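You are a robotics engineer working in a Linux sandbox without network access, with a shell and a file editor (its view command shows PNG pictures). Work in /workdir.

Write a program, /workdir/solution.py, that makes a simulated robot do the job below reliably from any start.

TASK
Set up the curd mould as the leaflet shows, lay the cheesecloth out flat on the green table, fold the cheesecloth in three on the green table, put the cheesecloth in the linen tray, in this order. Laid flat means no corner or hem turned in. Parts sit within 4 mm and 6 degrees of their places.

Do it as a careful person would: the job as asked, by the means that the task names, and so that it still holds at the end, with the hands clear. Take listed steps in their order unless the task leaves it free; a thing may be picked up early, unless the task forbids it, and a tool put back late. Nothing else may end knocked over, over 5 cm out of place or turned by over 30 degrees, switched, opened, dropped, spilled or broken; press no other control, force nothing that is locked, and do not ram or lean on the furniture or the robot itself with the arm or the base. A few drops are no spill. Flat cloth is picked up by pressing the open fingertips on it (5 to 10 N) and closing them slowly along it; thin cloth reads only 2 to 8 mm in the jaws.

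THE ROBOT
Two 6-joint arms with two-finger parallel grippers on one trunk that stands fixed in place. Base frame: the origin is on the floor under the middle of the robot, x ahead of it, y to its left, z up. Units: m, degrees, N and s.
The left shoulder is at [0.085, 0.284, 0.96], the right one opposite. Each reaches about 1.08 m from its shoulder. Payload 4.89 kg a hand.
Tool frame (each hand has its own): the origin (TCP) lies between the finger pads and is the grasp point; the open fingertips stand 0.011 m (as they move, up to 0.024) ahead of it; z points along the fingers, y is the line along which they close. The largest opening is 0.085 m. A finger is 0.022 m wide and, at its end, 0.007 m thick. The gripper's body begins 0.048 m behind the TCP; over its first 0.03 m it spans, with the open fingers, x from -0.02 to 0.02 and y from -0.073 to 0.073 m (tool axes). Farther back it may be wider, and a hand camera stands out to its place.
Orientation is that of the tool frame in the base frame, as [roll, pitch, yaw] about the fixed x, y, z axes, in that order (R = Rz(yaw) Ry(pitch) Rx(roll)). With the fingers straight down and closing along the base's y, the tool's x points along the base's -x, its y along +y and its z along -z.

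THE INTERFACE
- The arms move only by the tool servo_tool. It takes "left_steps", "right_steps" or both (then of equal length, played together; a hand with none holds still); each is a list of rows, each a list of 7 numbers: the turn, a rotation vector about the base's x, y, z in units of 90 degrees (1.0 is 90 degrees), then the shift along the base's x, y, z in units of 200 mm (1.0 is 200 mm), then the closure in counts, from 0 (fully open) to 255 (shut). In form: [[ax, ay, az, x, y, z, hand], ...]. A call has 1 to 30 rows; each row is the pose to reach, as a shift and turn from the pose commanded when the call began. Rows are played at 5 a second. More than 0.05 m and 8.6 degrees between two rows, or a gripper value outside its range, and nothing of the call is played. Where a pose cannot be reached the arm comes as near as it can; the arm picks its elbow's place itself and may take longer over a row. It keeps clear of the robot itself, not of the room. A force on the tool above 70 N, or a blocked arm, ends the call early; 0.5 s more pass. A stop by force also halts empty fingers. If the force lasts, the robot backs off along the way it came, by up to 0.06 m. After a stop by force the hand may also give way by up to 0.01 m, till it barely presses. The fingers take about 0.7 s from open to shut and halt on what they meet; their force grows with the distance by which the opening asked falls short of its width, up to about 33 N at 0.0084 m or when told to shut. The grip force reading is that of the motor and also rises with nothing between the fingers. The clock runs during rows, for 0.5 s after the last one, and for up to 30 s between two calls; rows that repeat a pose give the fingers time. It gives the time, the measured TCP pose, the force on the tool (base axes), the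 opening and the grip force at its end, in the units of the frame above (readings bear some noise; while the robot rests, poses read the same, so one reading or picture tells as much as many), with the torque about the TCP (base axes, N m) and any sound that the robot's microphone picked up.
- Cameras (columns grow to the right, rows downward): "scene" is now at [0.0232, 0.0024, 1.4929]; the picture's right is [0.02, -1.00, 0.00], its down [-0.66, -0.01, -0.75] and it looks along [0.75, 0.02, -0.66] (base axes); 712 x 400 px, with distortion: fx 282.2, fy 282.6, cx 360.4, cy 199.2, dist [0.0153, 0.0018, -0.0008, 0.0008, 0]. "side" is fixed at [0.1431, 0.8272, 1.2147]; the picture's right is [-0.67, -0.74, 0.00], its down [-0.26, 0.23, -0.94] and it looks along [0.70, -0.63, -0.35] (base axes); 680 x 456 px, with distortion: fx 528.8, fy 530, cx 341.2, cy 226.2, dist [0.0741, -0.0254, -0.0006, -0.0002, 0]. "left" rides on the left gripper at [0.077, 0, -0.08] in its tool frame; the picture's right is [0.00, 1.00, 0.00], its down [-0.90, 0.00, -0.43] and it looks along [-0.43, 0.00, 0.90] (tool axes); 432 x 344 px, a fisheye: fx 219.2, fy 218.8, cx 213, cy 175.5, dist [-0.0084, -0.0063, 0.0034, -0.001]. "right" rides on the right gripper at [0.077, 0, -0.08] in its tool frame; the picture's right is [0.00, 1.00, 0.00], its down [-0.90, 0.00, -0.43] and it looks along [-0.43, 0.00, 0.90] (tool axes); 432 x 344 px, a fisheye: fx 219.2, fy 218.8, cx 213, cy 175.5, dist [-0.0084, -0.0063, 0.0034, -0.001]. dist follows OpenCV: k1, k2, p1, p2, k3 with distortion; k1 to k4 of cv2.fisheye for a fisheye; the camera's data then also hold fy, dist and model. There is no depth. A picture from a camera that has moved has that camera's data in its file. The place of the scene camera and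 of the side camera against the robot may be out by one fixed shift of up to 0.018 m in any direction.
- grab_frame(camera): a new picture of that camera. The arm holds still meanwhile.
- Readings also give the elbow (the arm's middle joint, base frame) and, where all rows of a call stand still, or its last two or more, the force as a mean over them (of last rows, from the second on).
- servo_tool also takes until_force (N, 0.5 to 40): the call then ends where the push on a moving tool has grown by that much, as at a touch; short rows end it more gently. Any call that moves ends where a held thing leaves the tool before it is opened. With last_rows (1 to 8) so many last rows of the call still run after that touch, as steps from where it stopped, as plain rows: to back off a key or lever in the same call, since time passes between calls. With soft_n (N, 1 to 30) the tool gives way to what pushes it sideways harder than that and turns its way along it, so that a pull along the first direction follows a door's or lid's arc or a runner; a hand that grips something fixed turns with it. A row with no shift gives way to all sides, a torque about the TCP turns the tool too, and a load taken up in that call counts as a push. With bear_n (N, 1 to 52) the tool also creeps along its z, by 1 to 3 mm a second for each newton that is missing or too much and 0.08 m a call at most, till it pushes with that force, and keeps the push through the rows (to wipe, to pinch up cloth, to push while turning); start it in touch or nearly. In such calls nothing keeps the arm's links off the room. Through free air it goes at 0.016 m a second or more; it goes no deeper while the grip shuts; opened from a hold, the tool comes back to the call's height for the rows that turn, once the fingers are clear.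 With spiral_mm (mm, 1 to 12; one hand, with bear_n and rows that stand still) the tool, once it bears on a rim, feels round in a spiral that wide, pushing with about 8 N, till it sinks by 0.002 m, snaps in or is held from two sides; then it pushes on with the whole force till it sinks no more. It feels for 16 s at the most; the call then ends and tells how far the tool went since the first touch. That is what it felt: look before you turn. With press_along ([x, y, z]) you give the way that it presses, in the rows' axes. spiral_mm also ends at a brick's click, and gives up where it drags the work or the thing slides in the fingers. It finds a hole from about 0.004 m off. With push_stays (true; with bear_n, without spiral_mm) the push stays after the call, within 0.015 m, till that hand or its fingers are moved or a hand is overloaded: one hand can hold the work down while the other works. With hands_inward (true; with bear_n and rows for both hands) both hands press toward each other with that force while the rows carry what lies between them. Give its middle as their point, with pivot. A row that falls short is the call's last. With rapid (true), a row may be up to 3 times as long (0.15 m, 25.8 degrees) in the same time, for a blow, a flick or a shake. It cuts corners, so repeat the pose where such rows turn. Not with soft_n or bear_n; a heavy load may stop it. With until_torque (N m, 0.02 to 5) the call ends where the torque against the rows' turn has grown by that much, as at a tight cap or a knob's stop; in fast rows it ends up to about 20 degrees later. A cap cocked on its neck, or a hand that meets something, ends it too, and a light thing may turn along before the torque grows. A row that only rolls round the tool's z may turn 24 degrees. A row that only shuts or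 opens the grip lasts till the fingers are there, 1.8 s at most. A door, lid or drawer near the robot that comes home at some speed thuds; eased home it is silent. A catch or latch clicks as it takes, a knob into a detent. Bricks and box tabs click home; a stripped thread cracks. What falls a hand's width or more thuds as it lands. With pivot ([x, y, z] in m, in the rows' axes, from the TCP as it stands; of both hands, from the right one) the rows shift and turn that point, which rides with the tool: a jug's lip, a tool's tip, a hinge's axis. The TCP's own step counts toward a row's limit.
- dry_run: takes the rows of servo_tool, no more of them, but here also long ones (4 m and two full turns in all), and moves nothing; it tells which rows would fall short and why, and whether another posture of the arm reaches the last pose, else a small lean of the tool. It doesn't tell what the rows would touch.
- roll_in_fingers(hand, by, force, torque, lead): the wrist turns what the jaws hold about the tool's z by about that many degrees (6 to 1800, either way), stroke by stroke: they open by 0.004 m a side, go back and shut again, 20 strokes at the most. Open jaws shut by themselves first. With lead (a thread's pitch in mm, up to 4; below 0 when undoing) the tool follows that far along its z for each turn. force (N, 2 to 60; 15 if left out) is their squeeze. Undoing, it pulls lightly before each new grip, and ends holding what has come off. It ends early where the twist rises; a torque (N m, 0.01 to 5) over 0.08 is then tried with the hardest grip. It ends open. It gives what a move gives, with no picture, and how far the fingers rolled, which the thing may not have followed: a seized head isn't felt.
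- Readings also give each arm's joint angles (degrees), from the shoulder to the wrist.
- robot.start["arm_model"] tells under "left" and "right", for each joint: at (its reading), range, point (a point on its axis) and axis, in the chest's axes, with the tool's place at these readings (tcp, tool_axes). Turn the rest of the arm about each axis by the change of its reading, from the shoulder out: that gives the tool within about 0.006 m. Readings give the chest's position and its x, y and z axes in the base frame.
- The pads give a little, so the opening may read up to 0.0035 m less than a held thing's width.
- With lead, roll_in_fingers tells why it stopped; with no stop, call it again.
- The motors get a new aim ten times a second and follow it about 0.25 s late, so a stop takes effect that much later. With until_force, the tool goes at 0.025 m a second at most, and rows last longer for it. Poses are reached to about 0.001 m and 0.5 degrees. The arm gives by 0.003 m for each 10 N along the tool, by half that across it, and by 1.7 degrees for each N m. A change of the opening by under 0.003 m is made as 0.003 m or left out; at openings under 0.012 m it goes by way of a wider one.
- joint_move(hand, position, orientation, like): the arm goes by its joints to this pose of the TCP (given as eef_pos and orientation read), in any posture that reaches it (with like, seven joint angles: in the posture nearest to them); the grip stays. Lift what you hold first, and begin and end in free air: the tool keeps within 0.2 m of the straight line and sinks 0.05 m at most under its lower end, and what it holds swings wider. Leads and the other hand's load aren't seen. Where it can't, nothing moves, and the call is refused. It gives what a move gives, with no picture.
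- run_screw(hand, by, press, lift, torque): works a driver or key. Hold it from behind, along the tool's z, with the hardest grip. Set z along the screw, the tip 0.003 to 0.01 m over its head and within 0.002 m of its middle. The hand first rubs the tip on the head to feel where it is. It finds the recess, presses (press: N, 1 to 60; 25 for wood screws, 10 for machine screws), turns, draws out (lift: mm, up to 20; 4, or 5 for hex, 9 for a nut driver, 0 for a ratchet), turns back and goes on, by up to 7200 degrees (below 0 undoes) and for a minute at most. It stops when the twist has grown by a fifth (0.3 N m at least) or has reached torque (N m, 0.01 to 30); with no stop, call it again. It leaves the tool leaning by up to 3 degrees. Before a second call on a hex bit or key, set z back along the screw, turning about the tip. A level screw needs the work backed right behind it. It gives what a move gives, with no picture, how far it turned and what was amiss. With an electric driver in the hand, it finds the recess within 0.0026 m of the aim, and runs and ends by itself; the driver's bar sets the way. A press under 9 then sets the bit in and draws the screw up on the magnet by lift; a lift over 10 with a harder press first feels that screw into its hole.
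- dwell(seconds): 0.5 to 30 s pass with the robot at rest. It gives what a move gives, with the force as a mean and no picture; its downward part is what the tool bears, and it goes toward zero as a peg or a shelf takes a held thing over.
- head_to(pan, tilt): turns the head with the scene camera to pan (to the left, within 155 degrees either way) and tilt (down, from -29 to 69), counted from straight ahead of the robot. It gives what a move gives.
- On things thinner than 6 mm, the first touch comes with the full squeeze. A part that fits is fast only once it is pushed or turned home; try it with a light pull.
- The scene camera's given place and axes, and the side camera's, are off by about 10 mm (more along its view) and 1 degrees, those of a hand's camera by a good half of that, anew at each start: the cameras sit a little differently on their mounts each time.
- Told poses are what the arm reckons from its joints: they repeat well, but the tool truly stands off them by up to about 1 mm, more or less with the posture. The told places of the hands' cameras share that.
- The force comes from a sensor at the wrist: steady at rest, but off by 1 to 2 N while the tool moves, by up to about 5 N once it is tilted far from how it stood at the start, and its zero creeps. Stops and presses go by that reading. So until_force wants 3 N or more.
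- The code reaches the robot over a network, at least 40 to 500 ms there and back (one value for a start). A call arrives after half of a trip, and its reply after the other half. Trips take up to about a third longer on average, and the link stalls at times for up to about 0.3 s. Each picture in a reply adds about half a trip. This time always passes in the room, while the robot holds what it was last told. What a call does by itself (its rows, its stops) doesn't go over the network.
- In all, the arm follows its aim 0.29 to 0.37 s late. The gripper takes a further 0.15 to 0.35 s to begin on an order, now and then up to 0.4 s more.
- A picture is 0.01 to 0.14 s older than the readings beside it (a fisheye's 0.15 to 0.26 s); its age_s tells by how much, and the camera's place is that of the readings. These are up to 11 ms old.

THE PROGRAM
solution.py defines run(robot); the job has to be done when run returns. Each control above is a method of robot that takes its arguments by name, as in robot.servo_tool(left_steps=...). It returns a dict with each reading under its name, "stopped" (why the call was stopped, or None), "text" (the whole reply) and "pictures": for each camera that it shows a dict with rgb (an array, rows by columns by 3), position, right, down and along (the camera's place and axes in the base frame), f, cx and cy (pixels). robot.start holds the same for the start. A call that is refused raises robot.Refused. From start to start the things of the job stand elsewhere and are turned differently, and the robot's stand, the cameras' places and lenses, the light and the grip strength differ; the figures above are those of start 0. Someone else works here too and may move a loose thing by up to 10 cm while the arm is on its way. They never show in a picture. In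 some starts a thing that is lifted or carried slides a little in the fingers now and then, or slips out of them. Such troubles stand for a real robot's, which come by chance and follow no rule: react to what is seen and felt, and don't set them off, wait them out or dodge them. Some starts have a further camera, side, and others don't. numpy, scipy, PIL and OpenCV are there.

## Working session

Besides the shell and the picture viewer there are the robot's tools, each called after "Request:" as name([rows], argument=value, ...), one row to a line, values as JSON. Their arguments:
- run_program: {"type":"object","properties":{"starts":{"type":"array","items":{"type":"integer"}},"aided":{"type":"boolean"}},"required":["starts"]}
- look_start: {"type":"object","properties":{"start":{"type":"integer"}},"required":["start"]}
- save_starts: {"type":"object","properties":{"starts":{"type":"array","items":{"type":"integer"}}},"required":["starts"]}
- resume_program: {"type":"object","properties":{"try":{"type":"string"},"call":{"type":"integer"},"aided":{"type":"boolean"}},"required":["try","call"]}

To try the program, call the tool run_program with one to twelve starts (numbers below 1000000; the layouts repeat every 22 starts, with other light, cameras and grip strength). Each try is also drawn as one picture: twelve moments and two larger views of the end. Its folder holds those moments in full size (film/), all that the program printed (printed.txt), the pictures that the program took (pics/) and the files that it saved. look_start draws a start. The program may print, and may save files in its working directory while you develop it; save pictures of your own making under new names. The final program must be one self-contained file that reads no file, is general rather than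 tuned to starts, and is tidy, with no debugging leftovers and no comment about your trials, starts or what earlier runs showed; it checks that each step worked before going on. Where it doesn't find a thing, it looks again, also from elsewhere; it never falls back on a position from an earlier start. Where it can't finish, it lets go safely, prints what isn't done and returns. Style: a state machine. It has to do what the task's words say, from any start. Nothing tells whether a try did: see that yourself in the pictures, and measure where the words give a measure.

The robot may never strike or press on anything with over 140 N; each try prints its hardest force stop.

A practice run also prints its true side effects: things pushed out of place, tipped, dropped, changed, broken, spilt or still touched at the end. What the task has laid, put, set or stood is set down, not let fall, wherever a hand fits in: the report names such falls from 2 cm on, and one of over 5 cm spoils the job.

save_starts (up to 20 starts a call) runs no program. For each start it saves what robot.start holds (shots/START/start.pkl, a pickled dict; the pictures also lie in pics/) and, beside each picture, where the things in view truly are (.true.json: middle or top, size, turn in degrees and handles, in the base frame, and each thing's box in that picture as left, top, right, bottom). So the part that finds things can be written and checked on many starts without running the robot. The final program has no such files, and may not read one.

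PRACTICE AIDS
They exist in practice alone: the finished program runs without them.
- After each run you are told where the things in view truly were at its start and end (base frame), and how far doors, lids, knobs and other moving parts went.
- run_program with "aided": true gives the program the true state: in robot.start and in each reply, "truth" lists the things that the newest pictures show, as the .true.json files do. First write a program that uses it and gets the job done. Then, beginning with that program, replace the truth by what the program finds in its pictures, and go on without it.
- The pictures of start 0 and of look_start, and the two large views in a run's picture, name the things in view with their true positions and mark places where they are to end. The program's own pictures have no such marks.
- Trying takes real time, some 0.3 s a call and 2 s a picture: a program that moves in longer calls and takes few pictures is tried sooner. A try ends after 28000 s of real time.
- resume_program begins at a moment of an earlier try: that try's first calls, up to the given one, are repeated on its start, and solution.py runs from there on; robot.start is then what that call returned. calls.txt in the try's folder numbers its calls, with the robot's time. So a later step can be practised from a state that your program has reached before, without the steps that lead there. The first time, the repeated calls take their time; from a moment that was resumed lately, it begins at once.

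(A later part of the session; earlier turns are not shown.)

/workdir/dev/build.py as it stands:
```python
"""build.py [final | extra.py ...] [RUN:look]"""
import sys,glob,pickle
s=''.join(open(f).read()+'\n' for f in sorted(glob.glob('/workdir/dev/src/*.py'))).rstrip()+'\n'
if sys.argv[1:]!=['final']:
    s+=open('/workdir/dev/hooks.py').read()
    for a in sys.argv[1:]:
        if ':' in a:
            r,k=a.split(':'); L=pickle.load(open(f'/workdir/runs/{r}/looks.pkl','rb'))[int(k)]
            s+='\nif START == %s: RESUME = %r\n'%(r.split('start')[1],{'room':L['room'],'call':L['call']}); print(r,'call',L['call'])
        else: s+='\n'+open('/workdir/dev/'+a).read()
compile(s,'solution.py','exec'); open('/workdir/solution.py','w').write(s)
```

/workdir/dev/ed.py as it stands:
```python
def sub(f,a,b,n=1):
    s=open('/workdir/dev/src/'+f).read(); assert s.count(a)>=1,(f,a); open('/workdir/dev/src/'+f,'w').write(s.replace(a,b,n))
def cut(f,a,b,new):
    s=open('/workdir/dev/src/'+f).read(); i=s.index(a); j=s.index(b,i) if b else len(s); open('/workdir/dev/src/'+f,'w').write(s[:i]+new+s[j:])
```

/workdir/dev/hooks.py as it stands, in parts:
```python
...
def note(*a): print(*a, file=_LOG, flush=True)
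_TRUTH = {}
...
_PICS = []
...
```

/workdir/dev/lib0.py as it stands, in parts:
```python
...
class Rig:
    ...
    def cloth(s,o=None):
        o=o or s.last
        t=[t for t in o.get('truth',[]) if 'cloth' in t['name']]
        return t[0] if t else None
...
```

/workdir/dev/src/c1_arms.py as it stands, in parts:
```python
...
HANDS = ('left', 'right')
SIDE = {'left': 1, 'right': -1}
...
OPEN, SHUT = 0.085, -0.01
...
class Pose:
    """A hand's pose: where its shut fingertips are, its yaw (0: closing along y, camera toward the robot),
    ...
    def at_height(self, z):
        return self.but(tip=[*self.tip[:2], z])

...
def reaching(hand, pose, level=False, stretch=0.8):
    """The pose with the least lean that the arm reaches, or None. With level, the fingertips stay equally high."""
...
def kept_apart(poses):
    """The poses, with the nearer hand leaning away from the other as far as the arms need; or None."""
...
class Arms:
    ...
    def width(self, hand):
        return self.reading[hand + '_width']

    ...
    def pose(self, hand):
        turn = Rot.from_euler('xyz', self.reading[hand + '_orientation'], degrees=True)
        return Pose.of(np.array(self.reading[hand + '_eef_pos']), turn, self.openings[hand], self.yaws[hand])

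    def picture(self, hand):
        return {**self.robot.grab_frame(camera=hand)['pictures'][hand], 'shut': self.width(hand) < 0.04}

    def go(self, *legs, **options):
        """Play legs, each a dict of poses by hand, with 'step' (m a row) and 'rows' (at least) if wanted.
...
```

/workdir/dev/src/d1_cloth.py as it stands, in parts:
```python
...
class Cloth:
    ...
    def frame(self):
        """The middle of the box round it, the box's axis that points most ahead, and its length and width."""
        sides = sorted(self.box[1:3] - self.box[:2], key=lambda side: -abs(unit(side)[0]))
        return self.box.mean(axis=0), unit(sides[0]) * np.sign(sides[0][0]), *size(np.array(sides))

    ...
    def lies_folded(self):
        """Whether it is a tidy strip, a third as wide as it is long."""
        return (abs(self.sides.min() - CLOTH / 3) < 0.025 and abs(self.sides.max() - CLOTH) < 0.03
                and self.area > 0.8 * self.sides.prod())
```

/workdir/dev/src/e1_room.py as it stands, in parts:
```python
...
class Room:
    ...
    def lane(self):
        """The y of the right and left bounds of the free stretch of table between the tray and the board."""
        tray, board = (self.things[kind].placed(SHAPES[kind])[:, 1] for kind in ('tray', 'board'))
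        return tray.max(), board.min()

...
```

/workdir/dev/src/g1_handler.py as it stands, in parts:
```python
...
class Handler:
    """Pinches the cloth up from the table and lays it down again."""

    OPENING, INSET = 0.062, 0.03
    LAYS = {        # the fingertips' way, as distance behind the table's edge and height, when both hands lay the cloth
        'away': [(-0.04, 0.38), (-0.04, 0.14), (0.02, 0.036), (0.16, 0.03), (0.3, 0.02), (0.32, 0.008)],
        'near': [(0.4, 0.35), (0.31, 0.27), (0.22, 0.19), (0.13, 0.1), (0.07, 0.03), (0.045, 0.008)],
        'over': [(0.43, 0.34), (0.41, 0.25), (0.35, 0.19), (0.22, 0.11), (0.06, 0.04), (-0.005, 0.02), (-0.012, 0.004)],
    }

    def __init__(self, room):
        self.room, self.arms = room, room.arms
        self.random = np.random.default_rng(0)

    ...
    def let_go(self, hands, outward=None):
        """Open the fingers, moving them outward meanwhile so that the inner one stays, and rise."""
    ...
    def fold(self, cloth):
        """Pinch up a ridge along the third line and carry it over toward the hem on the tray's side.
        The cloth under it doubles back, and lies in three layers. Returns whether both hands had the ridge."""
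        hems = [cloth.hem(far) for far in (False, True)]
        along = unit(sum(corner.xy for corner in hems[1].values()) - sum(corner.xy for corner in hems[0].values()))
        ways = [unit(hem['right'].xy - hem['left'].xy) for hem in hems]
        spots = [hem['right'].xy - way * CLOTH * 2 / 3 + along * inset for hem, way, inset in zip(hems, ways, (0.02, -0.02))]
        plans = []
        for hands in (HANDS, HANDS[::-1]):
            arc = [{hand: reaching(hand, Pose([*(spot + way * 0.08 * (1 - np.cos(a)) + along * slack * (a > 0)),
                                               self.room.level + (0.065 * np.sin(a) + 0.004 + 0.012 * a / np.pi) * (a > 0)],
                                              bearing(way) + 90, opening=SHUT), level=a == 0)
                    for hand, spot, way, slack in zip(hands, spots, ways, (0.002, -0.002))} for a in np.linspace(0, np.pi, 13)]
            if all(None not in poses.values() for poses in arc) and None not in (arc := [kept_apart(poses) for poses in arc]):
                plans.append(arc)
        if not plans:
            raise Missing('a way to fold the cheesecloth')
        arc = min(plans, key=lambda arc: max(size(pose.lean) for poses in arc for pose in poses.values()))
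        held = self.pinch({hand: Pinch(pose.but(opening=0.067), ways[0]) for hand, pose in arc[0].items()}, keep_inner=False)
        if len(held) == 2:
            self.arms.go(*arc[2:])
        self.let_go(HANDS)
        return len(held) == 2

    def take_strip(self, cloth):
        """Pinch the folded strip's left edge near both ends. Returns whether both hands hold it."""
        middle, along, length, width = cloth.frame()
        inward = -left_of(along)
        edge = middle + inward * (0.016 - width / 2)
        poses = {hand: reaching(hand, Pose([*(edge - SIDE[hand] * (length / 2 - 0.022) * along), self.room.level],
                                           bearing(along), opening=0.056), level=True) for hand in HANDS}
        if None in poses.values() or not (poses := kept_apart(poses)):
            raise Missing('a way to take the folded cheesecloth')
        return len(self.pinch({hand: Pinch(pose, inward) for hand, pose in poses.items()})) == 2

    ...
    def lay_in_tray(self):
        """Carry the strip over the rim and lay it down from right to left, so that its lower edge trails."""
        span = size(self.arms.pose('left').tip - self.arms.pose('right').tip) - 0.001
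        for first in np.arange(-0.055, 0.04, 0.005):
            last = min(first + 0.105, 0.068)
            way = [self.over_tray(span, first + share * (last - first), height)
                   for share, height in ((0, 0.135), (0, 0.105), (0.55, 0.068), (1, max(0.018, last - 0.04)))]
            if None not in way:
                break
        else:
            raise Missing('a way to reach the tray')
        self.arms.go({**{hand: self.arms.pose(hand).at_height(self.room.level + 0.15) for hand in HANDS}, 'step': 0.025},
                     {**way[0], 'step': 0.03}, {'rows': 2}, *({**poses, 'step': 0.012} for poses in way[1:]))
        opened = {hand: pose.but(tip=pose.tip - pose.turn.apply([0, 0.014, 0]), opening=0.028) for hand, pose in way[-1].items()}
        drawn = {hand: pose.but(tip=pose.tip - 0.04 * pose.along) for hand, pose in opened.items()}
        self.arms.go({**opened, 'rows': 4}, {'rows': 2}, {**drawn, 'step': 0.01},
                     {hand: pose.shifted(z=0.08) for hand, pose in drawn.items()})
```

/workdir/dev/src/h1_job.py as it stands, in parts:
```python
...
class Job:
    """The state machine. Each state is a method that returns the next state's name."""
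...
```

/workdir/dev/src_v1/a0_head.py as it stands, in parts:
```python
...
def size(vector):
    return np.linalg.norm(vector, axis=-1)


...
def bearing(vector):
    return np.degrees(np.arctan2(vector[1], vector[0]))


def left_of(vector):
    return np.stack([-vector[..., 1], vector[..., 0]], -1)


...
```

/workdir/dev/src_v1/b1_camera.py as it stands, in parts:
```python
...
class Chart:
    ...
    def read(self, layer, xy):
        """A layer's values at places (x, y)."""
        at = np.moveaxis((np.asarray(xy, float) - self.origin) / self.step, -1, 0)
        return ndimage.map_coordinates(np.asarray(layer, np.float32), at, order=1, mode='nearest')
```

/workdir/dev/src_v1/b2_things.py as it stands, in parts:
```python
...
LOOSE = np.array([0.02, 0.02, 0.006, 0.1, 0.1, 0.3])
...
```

View /workdir/v/a.png

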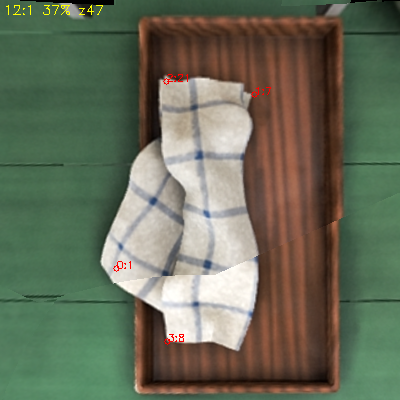

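```bash
cd /workdir; python - <<'E'
exec(open('dev/ed.py').read())
sub('g1_handler.py',"way * 0.08 *","way * self.CARRY / 2 *")
sub('g1_handler.py',"    OPENING, INSET = 0.062, 0.03\n","    OPENING, INSET = 0.062, 0.03\n    CARRY, DEPTH, TILT, LOOSE = 0.16, 0.06, 4, 0.028\n")
sub('g1_handler.py',"edge = middle + inward * (0.016 - width / 2)","edge = middle + inward * ((self.DEPTH - 0.012) / 2 - width / 2)")
sub('g1_handler.py',"bearing(along), opening=0.056), level=True)","bearing(along), self.TILT * inward, self.DEPTH + 0.012), level=True)")
sub('g1_handler.py',"pose.turn.apply([0, 0.014, 0]), opening=0.028)","pose.turn.apply([0, self.LOOSE / 2, 0]), opening=self.LOOSE)")
E
cat > dev/x6.py <<'E'
_R = np.random.default_rng(START); _stow, _fold, _check, _over = Job.stow, Job.fold, Job.check_cloth, Handler.over_tray
SOFT, HARD = 3300, 4500
def _on_table(self, span, aside, height):
    middle = np.array([self.room.edge + 0.19, np.mean(self.room.lane()) - 0.05 + aside])
    poses = {h: reaching(h, Pose([*(middle - [SIDE[h] * span / 2, 0]), self.room.level + height], 0, (0, -30), SHUT)) for h in HANDS}
    return kept_apart(poses) if None not in poses.values() else None
def _tidy(job):
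    m, along, L, W = job.cloth.frame(); T = np.array(_TRUTH['cheesecloth']['own_corners'])
    v = np.sort((T[:, :2] - m) @ left_of(along))
    note('   STRIP L %.3f W %.3f hems %s z %s top %.3f' % (L, W, np.int32(1000 * np.r_[v[:2] + W / 2, W / 2 - v[2:]]), np.int32(1000 * T[:, 2] - 740), _TRUTH['cheesecloth']['top_z']))
    return job.cloth.lies_folded() and v[1] + W / 2 < 0.04 and W / 2 - v[2] < 0.04
def fold(job):
    job.handler.CARRY = _R.choice([0.155, 0.17]); note('FOLD', job.handler.CARRY); job.trials = 0
    return _fold(job)
def stow(job):
    H, arms = job.handler, job.arms
    tidy = _tidy(job)
    if time.time() - _T0 > SOFT and tidy:
        H.DEPTH, H.TILT, H.LOOSE = 0.06, 4, 0.028; note('REAL'); Handler.over_tray = _over
        r = _stow(job); return r
    if not tidy: return 'check_cloth'
    H.DEPTH, H.TILT, H.LOOSE = _R.choice([0.044, 0.06, 0.072]), _R.choice([0, 5]), _R.choice([0.028, 0.014]); job.trials += 1
    Handler.over_tray = _on_table
    ok = H.take_strip(job.cloth); w = [arms.width(h) for h in HANDS]
    note('TRIAL', len(_LOOKS), job.trials, H.DEPTH, H.TILT, H.LOOSE, ok, w)
    if not ok: H.let_go(HANDS); return 'check_fold'
    arms.go({**{h: arms.pose(h).at_height(job.room.level + 0.15) for h in HANDS}, 'step': 0.025})
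    arms.picture('left'); arms.picture('right'); T = np.array(_TRUTH['cheesecloth']['own_corners'])
    note('   SNAP', _PICS[-2:], [np.int32(1000 * (np.sort(T[size(T[:, :2] - arms.pose(h).tip[:2]) < 0.14, 2]) - arms.pose(h).tip[2])).tolist() for h in HANDS])
    H.lay_in_tray()
    return 'check_fold'
def check(job): return 'finish' if time.time() - _T0 > HARD else _check(job)
_ct = Job.check_tray
def ct(job):
    r = _ct(job)
    if job.cloth.found: _tidy(job)
    return r
Job.stow, Job.fold, Job.check_cloth, Job.check_tray = stow, fold, check, ct
E
python dev/build.py x6.py
```

```text
(no output)
```

Request:
run_program(starts=[44,45,46,47,51,52,54,55,57,60,61,62], aided=true)

```text
start 44: the program ran to its end; ended at 1630 s after 777 calls; force stops 0; side effects: none; picture: runs/034_start44/film.png
truly, at the start (base frame, m): draining board middle [0.731, 0.243, 0.753], turned 31.0 degrees; white curd mould middle [0.887, 0.454, 0.769], turned -78.0 degrees; wooden follower middle [0.749, 0.444, 0.762], turned -129.0 degrees; cheesecloth middle [0.844, 0.016, 0.759], its own corners [[0.807, -0.012, 0.741], [0.858, -0.083, 0.742], [0.817, 0.095, 0.758], [0.823, 0.095, 0.741]], 19% lying open; green table top [0.875, 0.05, 0.74], turned -90.0 degrees; cheese tray top [0.825, -0.3, 0.746], turned -90.0 degrees
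truly, at the end (base frame, m): draining board middle [0.731, 0.243, 0.753], turned 31.0 degrees; white curd mould middle [0.732, 0.243, 0.787], turned -79.0 degrees; wooden follower middle [0.732, 0.243, 0.818], turned -128.0 degrees; cheesecloth middle [0.794, -0.018, 0.742], its own corners [[0.898, 0.086, 0.744], [0.65, 0.135, 0.741], [0.641, -0.17, 0.741], [0.926, -0.147, 0.741]], 95% lying open; green table top [0.875, 0.05, 0.74], turned -90.0 degrees; cheese tray top [0.825, -0.3, 0.746], turned -90.0 degrees; linen tray middle [0.825, -0.3, 0.755], turned -90.0 degrees
Trouble in fold: stopped in row 2 (right hand): the held thing left the tool; the commanded pose is now the measured one
Not done: the cheesecloth laid flat
Not done: the cheesecloth folded in three
Not done: the cheesecloth in the tray
m+ in f+ in 17 [x+ c1+] E 56 [c2- c1+] 59 [c3+ c0+] N 75 > 75 [c3+ c0+] O 59 > 59 [c2+ c1+] E 97 [c3+ c0+] O 78 > 100 [c3+ c0+] O 80 > 101 ! T 94 [c3+ c0+] O 81 > 99 [+ +] F 36(120x333) [+ +] S 32(104x339) [+ +] S 30(103x340) [+ +] S 32(110x355) 32 [c0+ c1+] N 50 [c0+ x+] N 47 [x+] T 24 [x+ c0+] E 40 [c1+ c3+] N 39 [c0+ x+] E 84 [c1+ c2+] O 76 > 99 [c1+ c2+] O 83 > 100 [c0+ c3+] E 96 [c1+ c2+] O 82 > 99 [c1+ c2+] O 77 > 99 [c0+ c3+] E 96 [c1+ c2+] O 78 > 99 [c1+ c2+] O 80 > 80 [c1+ c2+] O 61 > 99 [c0+ c3+] E | done 1 real 4589

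start 45: the program ran to its end; ended at 1651 s after 778 calls; force stops 0; side effects: none; picture: runs/034_start45/film.png
truly, at the start (base frame, m): draining board middle [0.782, 0.137, 0.753], turned 11.0 degrees; white curd mould middle [0.85, 0.415, 0.769], turned -65.0 degrees; wooden follower middle [0.67, 0.398, 0.762], turned -133.0 degrees; cheesecloth middle [0.842, -0.098, 0.765], its own corners [[0.838, -0.041, 0.744], [0.825, -0.167, 0.742], [0.78, -0.096, 0.745], [0.864, -0.019, 0.741]], 17% lying open; cheese tray top [0.825, -0.45, 0.746], turned -90.0 degrees; linen tray middle [0.825, -0.45, 0.755], turned -90.0 degrees
truly, at the end (base frame, m): draining board middle [0.782, 0.137, 0.753], turned 11.0 degrees; white curd mould middle [0.783, 0.137, 0.787], turned -67.0 degrees; wooden follower middle [0.783, 0.137, 0.818], turned -132.0 degrees; cheesecloth middle [0.822, -0.171, 0.745], its own corners [[0.675, -0.286, 0.747], [0.676, -0.04, 0.741], [0.918, -0.039, 0.741], [0.902, -0.254, 0.752]], 73% lying open; green table top [0.875, -0.1, 0.74], turned -90.0 degrees; cheese tray top [0.825, -0.45, 0.746], turned -90.0 degrees; linen tray middle [0.825, -0.45, 0.755], turned -90.0 degrees
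Trouble in fit_part: stopped in row 12 (left hand): the held thing left the tool; the commanded pose is now the measured one
Not done: the cheesecloth laid flat
Not done: the cheesecloth folded in three
Not done: the cheesecloth in the tray
m+ ! m- m+ in f+ in 15 [x+ x-] 17 [c3+] T 36 [x+ c0+] E 54 [x+ c1+] N 43 [c1+] T 34 [x+ x+] E 49 [c1+ c0+] N 88 > 96 [x+ c0+] O 74 > 98 [c1+ c0+] O 80 > 99 [c2+ c3+] E 88 [c1+ c0+] O 78 > 98 [c1+ c0+] O 80 > 99 [c2+ c3+] E 93 [c1+ c0+] O 80 > 99 [c1+ c0+] O 80 > 99 [c2+ c3+] E 89 [c1+ c0+] O 78 > 98 [c1+ c0+] O 80 > 98 [c2+ c3+] E 90 [c1+ c0+] O 80 > 97 [c1+ c0+] O 78 > 99 [c2+ c3+] E 89 [c1+ c0+] O 79 > 98 [c1+ c0+] O 80 > 98 [c2+ x+] E 85 [c2+ x+] E 82 [c2+ x+] E | done 1 real 4641

start 46: the program ran to its end; ended at 1674 s after 781 calls; force stops 0; side effects: none; picture: runs/034_start46/film.png
truly, at the start (base frame, m): draining board middle [0.836, 0.204, 0.753], turned 157.0 degrees; white curd mould middle [0.814, 0.483, 0.769], turned -85.0 degrees; wooden follower middle [0.728, 0.359, 0.762], turned 10.0 degrees; cheesecloth middle [0.866, -0.111, 0.763], its own corners [[0.818, -0.105, 0.741], [0.893, -0.189, 0.744], [0.837, -0.107, 0.785], [0.871, -0.017, 0.741]], 18% lying open; green table top [0.875, -0.05, 0.74], turned -90.0 degrees; cheese tray top [0.825, -0.4, 0.746], turned -90.0 degrees; linen tray middle [0.825, -0.4, 0.755], turned -90.0 degrees; leaflet middle [1.064, 0.38, 0.873], turned -90.0 degrees
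truly, at the end (base frame, m): draining board middle [0.836, 0.204, 0.753], turned 157.0 degrees; white curd mould middle [0.837, 0.205, 0.787], turned -86.0 degrees; wooden follower middle [0.837, 0.205, 0.818], turned 9.0 degrees; cheesecloth middle [0.68, -0.091, 0.735], its own corners [[0.578, -0.234, 0.686], [0.572, 0.052, 0.691], [0.827, 0.059, 0.744], [0.815, -0.228, 0.749]], 82% lying open; green table top [0.875, -0.05, 0.74], turned -90.0 degrees; cheese tray top [0.825, -0.4, 0.746], turned -90.0 degrees; linen tray middle [0.825, -0.4, 0.755], turned -90.0 degrees
Not done: the cheesecloth laid flat
Not done: the cheesecloth folded in three
Not done: the cheesecloth in the tray
m+ in f- f+ in 17 [x+ x+] N 30 [c2+ c0+] E 49 [c2+ c3+] E 41 [c1+ x+] E 36 [x+ c0+] N 62 > 62 [c1+ c0+] N 63 > 70 [c1+ c0+] O 49 [c2+ c3+] E 70 [c1+ c0+] O 70 > 95 [c1+ c0+] O 74 > 94 [c2+ c3+] E 96 [c1+ c0+] O 82 > 99 [c1+ c0+] O 79 > 100 [c2+ c3+] E 94 [c1+ c0+] O 79 > 100 [c1+ c0+] O 80 > 100 [c2+ c3+] E 95 [c1+ c0+] O 80 > 99 [c1+ c0+] O 81 > 100 [c2+ c3+] E 95 [c1+ c0+] O 80 > 99 [c1+ c0+] O 80 > 100 [c2+ c3+] E 97 [c1+ c0+] O 79 > 100 [c1+ c0+] O 80 > 100 [c2+ c3+] E 96 [c1+ c0+] O | done 1 real 4584

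start 47: the program ran to its end; ended at 1733 s after 835 calls; force stops 0; side effects: none; picture: runs/034_start47/film.png
truly, at the start (base frame, m): draining board middle [0.822, 0.184, 0.753], turned 149.0 degrees; white curd mould middle [0.838, 0.501, 0.769], turned 128.0 degrees; wooden follower middle [0.851, 0.351, 0.762], turned 136.0 degrees; cheesecloth middle [0.88, -0.06, 0.767], its own corners [[0.822, -0.033, 0.746], [0.853, -0.125, 0.741], [0.807, -0.036, 0.767], [0.928, 0.02, 0.741]], 18% lying open; green table top [0.875, -0.05, 0.74], turned -90.0 degrees; cheese tray top [0.825, -0.4, 0.746], turned -90.0 degrees; linen tray middle [0.825, -0.4, 0.755], turned -90.0 degrees
truly, at the end (base frame, m): draining board middle [0.822, 0.184, 0.753], turned 149.0 degrees; white curd mould middle [0.821, 0.185, 0.787], turned 129.0 degrees; wooden follower middle [0.821, 0.186, 0.818], turned 136.0 degrees; cheesecloth middle [0.797, -0.093, 0.742], its own corners [[0.648, 0.001, 0.755], [0.898, 0.005, 0.741], [0.912, -0.228, 0.741], [0.645, -0.239, 0.745]], 85% lying open; green table top [0.875, -0.05, 0.74], turned -90.0 degrees; cheese tray top [0.825, -0.4, 0.746], turned -90.0 degrees; linen tray middle [0.825, -0.4, 0.755], turned -90.0 degrees
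Not done: the cheesecloth laid flat
Not done: the cheesecloth folded in three
Not done: the cheesecloth in the tray
m+ in f- f+ in 16 [x+] T 37 [c0+ x+] N 56 > 56 [c0+ x+] N 70 > 83 [c0+ c3+] O 78 > 98 [c0+ c3+] O 79 > 99 [c1+ c2+] E 95 [c0+ c3+] O 79 > 99 [c0+ c3+] O 80 > 99 [c1+ c2+] E 96 [c0+ c3+] O 78 > 98 [c0+ c3+] O 81 > 98 [x+ c2+] E 93 [c0+ c3+] O 76 > 98 [c0+ c3+] O 78 > 98 [c1+ c2+] E 95 [c0+ c3+] O 79 > 98 [c0+ c3+] O 78 > 98 [c1+ c2+] E 95 [c0+ c3+] O 79 > 99 [c0+ c3+] O 75 > 98 [c1+ c2+] E 94 [c0+ c3+] O 79 > 99 [c0+ c3+] O 78 > 99 [c1+ c2+] E 95 [c0+ c3+] O 81 > 99 [c0+ c3+] O 80 > 99 [c1+ c2+] E | done 1 real 4539

start 51: the program ran to its end; ended at 1301 s after 626 calls; force stops 0; side effects: none; picture: runs/034_start51/film.png
truly, at the start (base frame, m): draining board middle [0.801, 0.2, 0.753], turned 104.0 degrees; white curd mould middle [0.894, 0.427, 0.769], turned -74.0 degrees; wooden follower middle [0.703, 0.457, 0.762], turned -18.0 degrees; cheesecloth middle [0.809, -0.016, 0.765], its own corners [[0.764, 0.0, 0.741], [0.803, -0.107, 0.741], [0.758, 0.011, 0.766], [0.833, 0.073, 0.741]], 17% lying open; cheese tray top [0.825, -0.35, 0.746], turned -90.0 degrees; linen tray middle [0.825, -0.35, 0.755], turned -90.0 degrees
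truly, at the end (base frame, m): draining board middle [0.801, 0.2, 0.753], turned 104.0 degrees; white curd mould middle [0.801, 0.2, 0.787], turned -73.0 degrees; wooden follower middle [0.802, 0.201, 0.818], turned -18.0 degrees; cheesecloth middle [0.681, -0.063, 0.736], its own corners [[0.819, -0.221, 0.746], [0.832, 0.077, 0.741], [0.574, 0.079, 0.705], [0.554, -0.194, 0.693]], 87% lying open; green table top [0.875, 0.0, 0.74], turned -90.0 degrees; cheese tray top [0.825, -0.35, 0.746], turned -90.0 degrees; linen tray middle [0.825, -0.35, 0.755], turned -90.0 degrees
Not done: the cheesecloth laid flat
Not done: the cheesecloth folded in three
Not done: the cheesecloth in the tray
m- m+ in f+ in 15 [x+ c1+] N 36 [c2+ c0+] E 43 [x+ c1c3+] E 22 [c2+ c1+] E 28 [c0+] T 37 [x+] T 28 [c0+] T 25 [x+ c3+] N 42 [c2+] T 35 [x+ x+] E 41 [x+] T 21 [x+] T 29 [x+] T 34 [x+ c0+] E 31 [x+] T 28 [c0+] T 24 [c1+] T 27 [c1+ x+] E 48 [c0+ x+] E 33 [c1+ c2+] E 29 [c0+ c3+] N 24 [c2+] T 40 [c1+ c0+] E 90 > 87 [c2+ c3+] O 78 > 98 [c2+ c3+] O 77 > 98 [c1+ c0+] E 93 [c2+ c3+] O | done 1 real 4506

start 52: the program ran to its end; ended at 1453 s after 703 calls; force stops 0; side effects: none; picture: runs/034_start52/film.png
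truly, at the start (base frame, m): draining board middle [0.773, 0.402, 0.753], turned 50.0 degrees; white curd mould middle [0.832, 0.68, 0.769], turned -151.0 degrees; wooden follower middle [0.691, 0.604, 0.762], turned -159.0 degrees; cheesecloth middle [0.807, 0.15, 0.766], its own corners [[0.764, 0.149, 0.75], [0.845, 0.08, 0.741], [0.748, 0.16, 0.762], [0.753, 0.228, 0.741]], 17% lying open; cheese tray top [0.825, -0.15, 0.746], turned -90.0 degrees; linen tray middle [0.825, -0.15, 0.755], turned -90.0 degrees
truly, at the end (base frame, m): draining board middle [0.773, 0.402, 0.753], turned 50.0 degrees; white curd mould middle [0.773, 0.402, 0.787], turned -151.0 degrees; wooden follower middle [0.773, 0.402, 0.818], turned -159.0 degrees; cheesecloth middle [0.756, 0.114, 0.75], its own corners [[0.914, 0.174, 0.746], [0.784, 0.116, 0.767], [0.574, 0.112, 0.776], [0.777, 0.167, 0.742]], 37% lying open; green table top [0.875, 0.2, 0.74], turned -90.0 degrees; cheese tray top [0.825, -0.15, 0.746], turned -90.0 degrees
Not done: the cheesecloth laid flat
Not done: the cheesecloth folded in three
Not done: the cheesecloth in the tray
m+ in f+ in 15 [x+ c1+] N 47 [x+ c0+] E 52 [c1+ c0+] N 88 > 90 [c1+ c0+] O 69 > 90 [c1+ c0+] O 72 > 90 [c2+ x+] E 87 [c2+ c3+] E 84 [c1+ c0+] O 78 > 96 [c1+ c0+] O 79 > 97 [c2+ c3+] E 95 [c1+ c0+] O 77 > 99 [c1+ c0+] O 79 > 100 [c2+ c3+] E 91 [c2+ c3+] E 76 [c1+ x+] O 62 > 62 [c2+ c3+] E 69 [c3+] T 35 [x+] T 29 [x+] T 33 [x+] T 18 [x+] T 17 [c1+] T 20 [c0+ x+] E 23 [c0+ c3+] N 35 [x+] T 27 [x+] T 23 [x+ c0+] E 32 [c2+] T | done 1 real 4534

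start 54: the program ran to its end; ended at 1631 s after 788 calls; force stops 0; side effects: none; picture: runs/034_start54/film.png
truly, at the start (base frame, m): draining board middle [0.76, 0.181, 0.753], turned 87.0 degrees; white curd mould middle [0.833, 0.452, 0.769], turned 98.0 degrees; wooden follower middle [0.691, 0.371, 0.762], turned 96.0 degrees; cheesecloth middle [0.851, 0.013, 0.765], its own corners [[0.804, 0.02, 0.743], [0.867, -0.08, 0.743], [0.795, 0.008, 0.757], [0.838, 0.106, 0.741]], 18% lying open; green table top [0.875, 0.0, 0.74], turned -90.0 degrees; cheese tray top [0.825, -0.35, 0.746], turned -90.0 degrees; linen tray middle [0.825, -0.35, 0.755], turned -90.0 degrees
truly, at the end (base frame, m): draining board middle [0.76, 0.181, 0.753], turned 87.0 degrees; white curd mould middle [0.759, 0.181, 0.787], turned 96.0 degrees; wooden follower middle [0.759, 0.182, 0.818], turned 100.0 degrees; cheesecloth middle [0.756, -0.063, 0.741], its own corners [[0.606, 0.09, 0.741], [0.904, 0.079, 0.751], [0.904, -0.221, 0.741], [0.604, -0.207, 0.747]], 100% lying open; green table top [0.875, 0.0, 0.74], turned -90.0 degrees; cheese tray top [0.825, -0.35, 0.746], turned -90.0 degrees; linen tray middle [0.825, -0.35, 0.755], turned -90.0 degrees
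Not done: the cheesecloth laid flat
Not done: the cheesecloth folded in three
Not done: the cheesecloth in the tray
m+ in f+ in 17 [x+ c1+] N 31 [c2+ c0+] E 43 [x+ c0+] E 43 [c3+ x+] E 37 [c2+ x+] N 30 [c3+] T 47 [c1+ x+] E 76 > 70 [c2+ x+] N 51 [x+] T 27 [c1+ c2+] E 69 > 75 [c0+ c3+] O 78 > 99 [c0+ c3+] O 79 > 100 [c1+ c2+] E 95 > 89 [c0+ c3+] O 81 > 99 [c0+ c3+] O 76 > 99 [c1+ c2+] E 94 [c0+ c3+] O 80 > 99 [c0+ c3+] O 79 > 99 [c1+ c2+] E 96 > 93 [c0+ c3+] O 76 > 93 [c0+ c3+] O 77 > 100 [c1+ c2+] E 93 [c0+ c3+] O 75 > 94 [c0+ c3+] O 75 > 93 [c1+ c2+] E 88 > 87 [c0+ c3+] O 78 > | done 1 real 4531

start 55: the program ran to its end; ended at 1289 s after 617 calls; force stops 0; side effects: none; picture: runs/034_start55/film.png
truly, at the start (base frame, m): draining board middle [0.745, 0.308, 0.753], turned -97.0 degrees; white curd mould middle [0.862, 0.515, 0.769], turned -90.0 degrees; wooden follower middle [0.689, 0.489, 0.762], turned 34.0 degrees; cheesecloth middle [0.908, 0.031, 0.766], its own corners [[0.875, 0.059, 0.741], [0.913, -0.052, 0.741], [0.851, 0.03, 0.749], [0.899, 0.14, 0.741]], 18% lying open; green table top [0.875, 0.05, 0.74], turned -90.0 degrees; cheese tray top [0.825, -0.3, 0.746], turned -90.0 degrees; linen tray middle [0.825, -0.3, 0.755], turned -90.0 degrees
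truly, at the end (base frame, m): draining board middle [0.745, 0.308, 0.753], turned -97.0 degrees; white curd mould middle [0.745, 0.309, 0.787], turned -93.0 degrees; wooden follower middle [0.744, 0.308, 0.818], turned 34.0 degrees; cheesecloth middle [0.813, -0.275, 0.752], its own corners [[0.653, -0.241, 0.762], [0.663, -0.271, 0.75], [0.96, -0.335, 0.747], [0.948, -0.224, 0.768]], 34% lying open; green table top [0.875, 0.05, 0.74], turned -90.0 degrees; cheese tray top [0.825, -0.3, 0.746], turned -90.0 degrees; linen tray middle [0.825, -0.3, 0.755], turned -90.0 degrees
m- m+ in f+ in 17 [x+] T 29 [x+ c2+] N 42 [c1+ c2+] E 98 [+ +] F 33(119x322) 33 [c1+ x+] N 34 [c1+ c3+] E 25 [c2+] T 39 [x+] T 27 [x+ c2+] E 76 [c0+ c1+] O 65 > 65 [x+ c2+] E 73 [x+ c1+] O 63 > 81 [x+ c1+] O 52 [c3+ c2+] E 68 [x+ c1+] O 75 > 91 [x+ c1+] O 64 > 83 [x+ c2+] E 74 [x+ c1+] O 64 > 83 [x+ c1+] O 69 > 87 [c3+ c2+] E 95 [c0+ c1+] O 80 > 99 [+ +] F 35(116x326) [+ +] S 34(115x331) | done 4 real 3748

start 57: the program ran to its end; ended at 1561 s after 762 calls; force stops 0; side effects: none; picture: runs/034_start57/film.png
truly, at the start (base frame, m): draining board middle [0.794, 0.133, 0.753], turned -101.0 degrees; white curd mould middle [0.809, 0.364, 0.769], turned -175.0 degrees; wooden follower middle [0.688, 0.355, 0.762], turned -35.0 degrees; cheesecloth middle [0.89, -0.047, 0.767], its own corners [[0.836, -0.02, 0.741], [0.879, -0.123, 0.741], [0.845, -0.081, 0.786], [0.883, 0.05, 0.741]], 19% lying open; green table top [0.875, -0.1, 0.74], turned -90.0 degrees; cheese tray top [0.825, -0.45, 0.746], turned -90.0 degrees; linen tray middle [0.825, -0.45, 0.755], turned -90.0 degrees
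truly, at the end (base frame, m): draining board middle [0.794, 0.133, 0.753], turned -101.0 degrees; white curd mould middle [0.794, 0.133, 0.787], turned -177.0 degrees; wooden follower middle [0.795, 0.132, 0.818], turned -35.0 degrees; cheesecloth middle [0.679, -0.144, 0.735], its own corners [[0.827, -0.295, 0.741], [0.794, -0.025, 0.741], [0.576, -0.002, 0.686], [0.555, -0.285, 0.711]], 84% lying open; green table top [0.875, -0.1, 0.74], turned -90.0 degrees; cheese tray top [0.825, -0.45, 0.746], turned -90.0 degrees; linen tray middle [0.825, -0.45, 0.755], turned -90.0 degrees
Trouble in spread: stopped in row 4 (right hand): the held thing left the tool; the commanded pose is now the measured one
Not done: the cheesecloth laid flat
Not done: the cheesecloth folded in three
Not done: the cheesecloth in the tray
m+ in f+ in 19 [c1+] T 20 [c3+] T 35 [x+ c0+] E 46 [x+ c1+] N 69 > 80 [x+ x+] O 70 > 92 [x+ c1+] O 64 > 86 [x+ c0+] E 78 [c2+ c1+] O 60 > 76 [c2+ c1+] O 63 > 81 [c3+ x+] E 78 [c2+ c1+] O 61 > 81 [c2+ c1+] O 71 > 92 ! T 39 [x+ x+] E 54 [x+ x+] N 61 > 67 [c0+] T 26 [x+] T 28 [c2+] T 31 [c1c3+ c0+] E 94 [c2+ c3+] O 79 > 98 [c2+ c3+] O 81 > 99 [c1+ c0+] E 97 [c2+ c3+] O 79 > 98 [c2+ c3+] O 80 > 98 [c1+ c0+] E 94 [c2+ c3+] O 79 > 98 [c2+ c3+] O | done 1 real 4631

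start 60: the program ran to its end; ended at 1539 s after 878 calls; force stops 0; side effects: none; picture: runs/034_start60/film.png
truly, at the start (base frame, m): draining board middle [0.841, 0.338, 0.753], turned 3.0 degrees; white curd mould middle [0.839, 0.562, 0.769], turned -177.0 degrees; wooden follower middle [0.673, 0.376, 0.762], turned -171.0 degrees; cheesecloth middle [0.765, 0.104, 0.765], its own corners [[0.706, 0.093, 0.741], [0.773, 0.017, 0.748], [0.717, 0.082, 0.784], [0.783, 0.181, 0.741]], 19% lying open; green table top [0.875, 0.1, 0.74], turned -90.0 degrees; cheese tray top [0.825, -0.25, 0.746], turned -90.0 degrees; linen tray middle [0.825, -0.25, 0.755], turned -90.0 degrees
truly, at the end (base frame, m): draining board middle [0.841, 0.338, 0.753], turned 3.0 degrees; white curd mould middle [0.841, 0.338, 0.787], turned -178.0 degrees; wooden follower middle [0.842, 0.338, 0.818], turned -171.0 degrees; cheesecloth middle [0.68, 0.065, 0.735], its own corners [[0.827, 0.222, 0.741], [0.554, 0.192, 0.723], [0.584, -0.078, 0.696], [0.823, -0.08, 0.741]], 84% lying open; green table top [0.875, 0.1, 0.74], turned -90.0 degrees; cheese tray top [0.825, -0.25, 0.746], turned -90.0 degrees; linen tray middle [0.825, -0.25, 0.755], turned -90.0 degrees
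Not done: the cheesecloth laid flat
Not done: the cheesecloth folded in three
Not done: the cheesecloth in the tray
m+ in f+ in 17 [x+ c1+] E 55 [c0+ c1+] N 86 > 95 [+ +] F 36(120x325) [+ +] S 34(128x343) 34 [c0+ c3+] E 55 [c0+ c2+] E 63 [c1+ x+] N 84 > 91 [c1+ x+] O 74 > 98 [c1+ c2+] O 79 > 98 [c0+ c3+] E 97 [c1+ c2+] O 79 > 99 [c1+ c2+] O 80 > 98 [c0+ c3+] E 96 [c1+ c2+] O 77 > 98 [c1+ c2+] O 76 > 99 [c0+ c3+] E 95 [c1+ c2+] O 78 > 98 [c1+ c2+] O 77 > 97 [c0+ c3+] E 96 [c1+ c2+] O 79 > 98 [c1+ c2+] O 79 > 98 [c0+ c3+] E 96 [c1+ c2+] O 77 > 98 [c1+ c2+] O 77 > 98 [c0+ c3+] E 96 [c1+ c2+] O 78 > 99 [c1+ c2+] O 80 > 97 [c0+ c3+] E 96 [c1+ c2+] O 79 > 99 [c1+ c2+] O | done 1 real 4605

start 61: the program ran to its end; ended at 1586 s after 927 calls; force stops 0; side effects: none; picture: runs/034_start61/film.png
truly, at the start (base frame, m): draining board middle [0.798, 0.134, 0.753], turned -90.0 degrees; white curd mould middle [0.865, 0.333, 0.769], turned -95.0 degrees; wooden follower middle [0.74, 0.416, 0.762], turned 6.0 degrees; cheesecloth middle [0.833, -0.132, 0.764], its own corners [[0.779, -0.15, 0.741], [0.848, -0.217, 0.742], [0.791, -0.166, 0.78], [0.823, -0.036, 0.741]], 20% lying open; cheese tray top [0.825, -0.45, 0.746], turned -90.0 degrees
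truly, at the end (base frame, m): draining board middle [0.798, 0.134, 0.753], turned -90.0 degrees; white curd mould middle [0.797, 0.134, 0.787], turned -93.0 degrees; wooden follower middle [0.798, 0.134, 0.818], turned 6.0 degrees; cheesecloth middle [0.68, -0.136, 0.736], its own corners [[0.571, 0.005, 0.7], [0.823, 0.003, 0.741], [0.825, -0.29, 0.741], [0.554, -0.269, 0.713]], 85% lying open; green table top [0.875, -0.1, 0.74], turned -90.0 degrees; cheese tray top [0.825, -0.45, 0.746], turned -90.0 degrees; linen tray middle [0.825, -0.45, 0.755], turned -90.0 degrees
Trouble in spread: stopped in row 4 (right hand): the held thing left the tool; the commanded pose is now the measured one
Trouble in fold: stopped in row 4 (left hand): the held thing left the tool; the commanded pose is now the measured one
Not done: the cheesecloth laid flat
Not done: the cheesecloth folded in three
Not done: the cheesecloth in the tray
m+ in f+ in 20 [x+ c1+] E 68 > 77 [c3+ c0+] O 79 > 99 [+ +] F 38(124x319) [+ +] S 63(210x322) 63 ! T 38 [c1+ x+] N 54 [x+ c0+] E 93 [c2+ c3+] O 79 > 99 ! T 29 [c1+ x+] E 47 [x+ x+] N 70 > 73 [c1+ c2+] E 87 [c0+ c3+] O 80 > 98 [c0+ c3+] O 79 > 99 [c1+ c2+] E 96 [c0+ c3+] O 73 > 99 [c0+ c3+] O 79 > 100 [c1+ c2+] E 95 [c0+ c3+] O 75 > 99 [c0+ c3+] O 79 > 99 [c1+ c2+] E 96 [c0+ c3+] O 80 > 99 [c0+ c3+] O 80 > 99 [c1+ c2+] E 96 [c0+ c3+] O 80 > 99 [c0+ c3+] O 78 > 99 [c1+ c2+] E 96 [c0+ c3+] O 78 > 98 [c0+ c3+] O 78 > 99 [c1+ c2+] E 92 [c0+ c3+] O 83 > 99 [c0+ c3+] O | done 1 real 4617

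start 62: the program ran to its end; ended at 1370 s after 687 calls; force stops 0; side effects: none; picture: runs/034_start62/film.png
truly, at the start (base frame, m): draining board middle [0.783, 0.132, 0.753], turned 96.0 degrees; white curd mould middle [0.869, 0.338, 0.769], turned -97.0 degrees; wooden follower middle [0.742, 0.317, 0.762], turned -46.0 degrees; cheesecloth middle [0.873, -0.1, 0.764], its own corners [[0.84, -0.074, 0.741], [0.857, -0.18, 0.742], [0.776, -0.09, 0.741], [0.924, 0.001, 0.741]], 20% lying open; green table top [0.875, -0.05, 0.74], turned -90.0 degrees; cheese tray top [0.825, -0.4, 0.746], turned -90.0 degrees; linen tray middle [0.825, -0.4, 0.755], turned -90.0 degrees
truly, at the end (base frame, m): draining board middle [0.783, 0.132, 0.753], turned 96.0 degrees; white curd mould middle [0.783, 0.133, 0.787], turned -98.0 degrees; wooden follower middle [0.782, 0.132, 0.818], turned -46.0 degrees; cheesecloth middle [0.726, -0.105, 0.743], its own corners [[0.616, 0.018, 0.741], [0.854, 0.025, 0.741], [0.863, -0.249, 0.757], [0.591, -0.234, 0.741]], 78% lying open; green table top [0.875, -0.05, 0.74], turned -90.0 degrees; cheese tray top [0.825, -0.4, 0.746], turned -90.0 degrees; linen tray middle [0.825, -0.4, 0.755], turned -90.0 degrees
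Trouble in spread: stopped in row 4 (right hand): the held thing left the tool; the commanded pose is now the measured one
Not done: the cheesecloth laid flat
Not done: the cheesecloth folded in three
Not done: the cheesecloth in the tray
m+ in f+ in 19 ! T 32 [c0+ x+] E 33 [x+ c1+] E 21 [c0+ c2+] E 24 [c3+] T 51 [c0+ x+] E 31 [c1+ x+] E 23 [c1+ x+] E 30 [x+] T 23 [c0+ c2+] E 40 [c0+ c1+] N 84 > 93 [c0+ c1+] O 78 > 100 [+ +] F 34(109x330) [+ +] S 34(123x332) [+ +] S 31(122x301) 31 [c0+ c3+] E 99 [+ +] F 31(107x335) [+ +] S 38(130x343) 38 [c2+ c3+] N 32 [x+] T 25 [x+ c2+] E 39 [c3+ c2+] N 74 > 74 [c3+ x+] O 61 > 61 [c3+ x+] N 63 > 63 [c0+ x+] E 87 > 88 [c0+ x+] E 79 > 68 [c0+ c3+] N | done 1 real 4655
```

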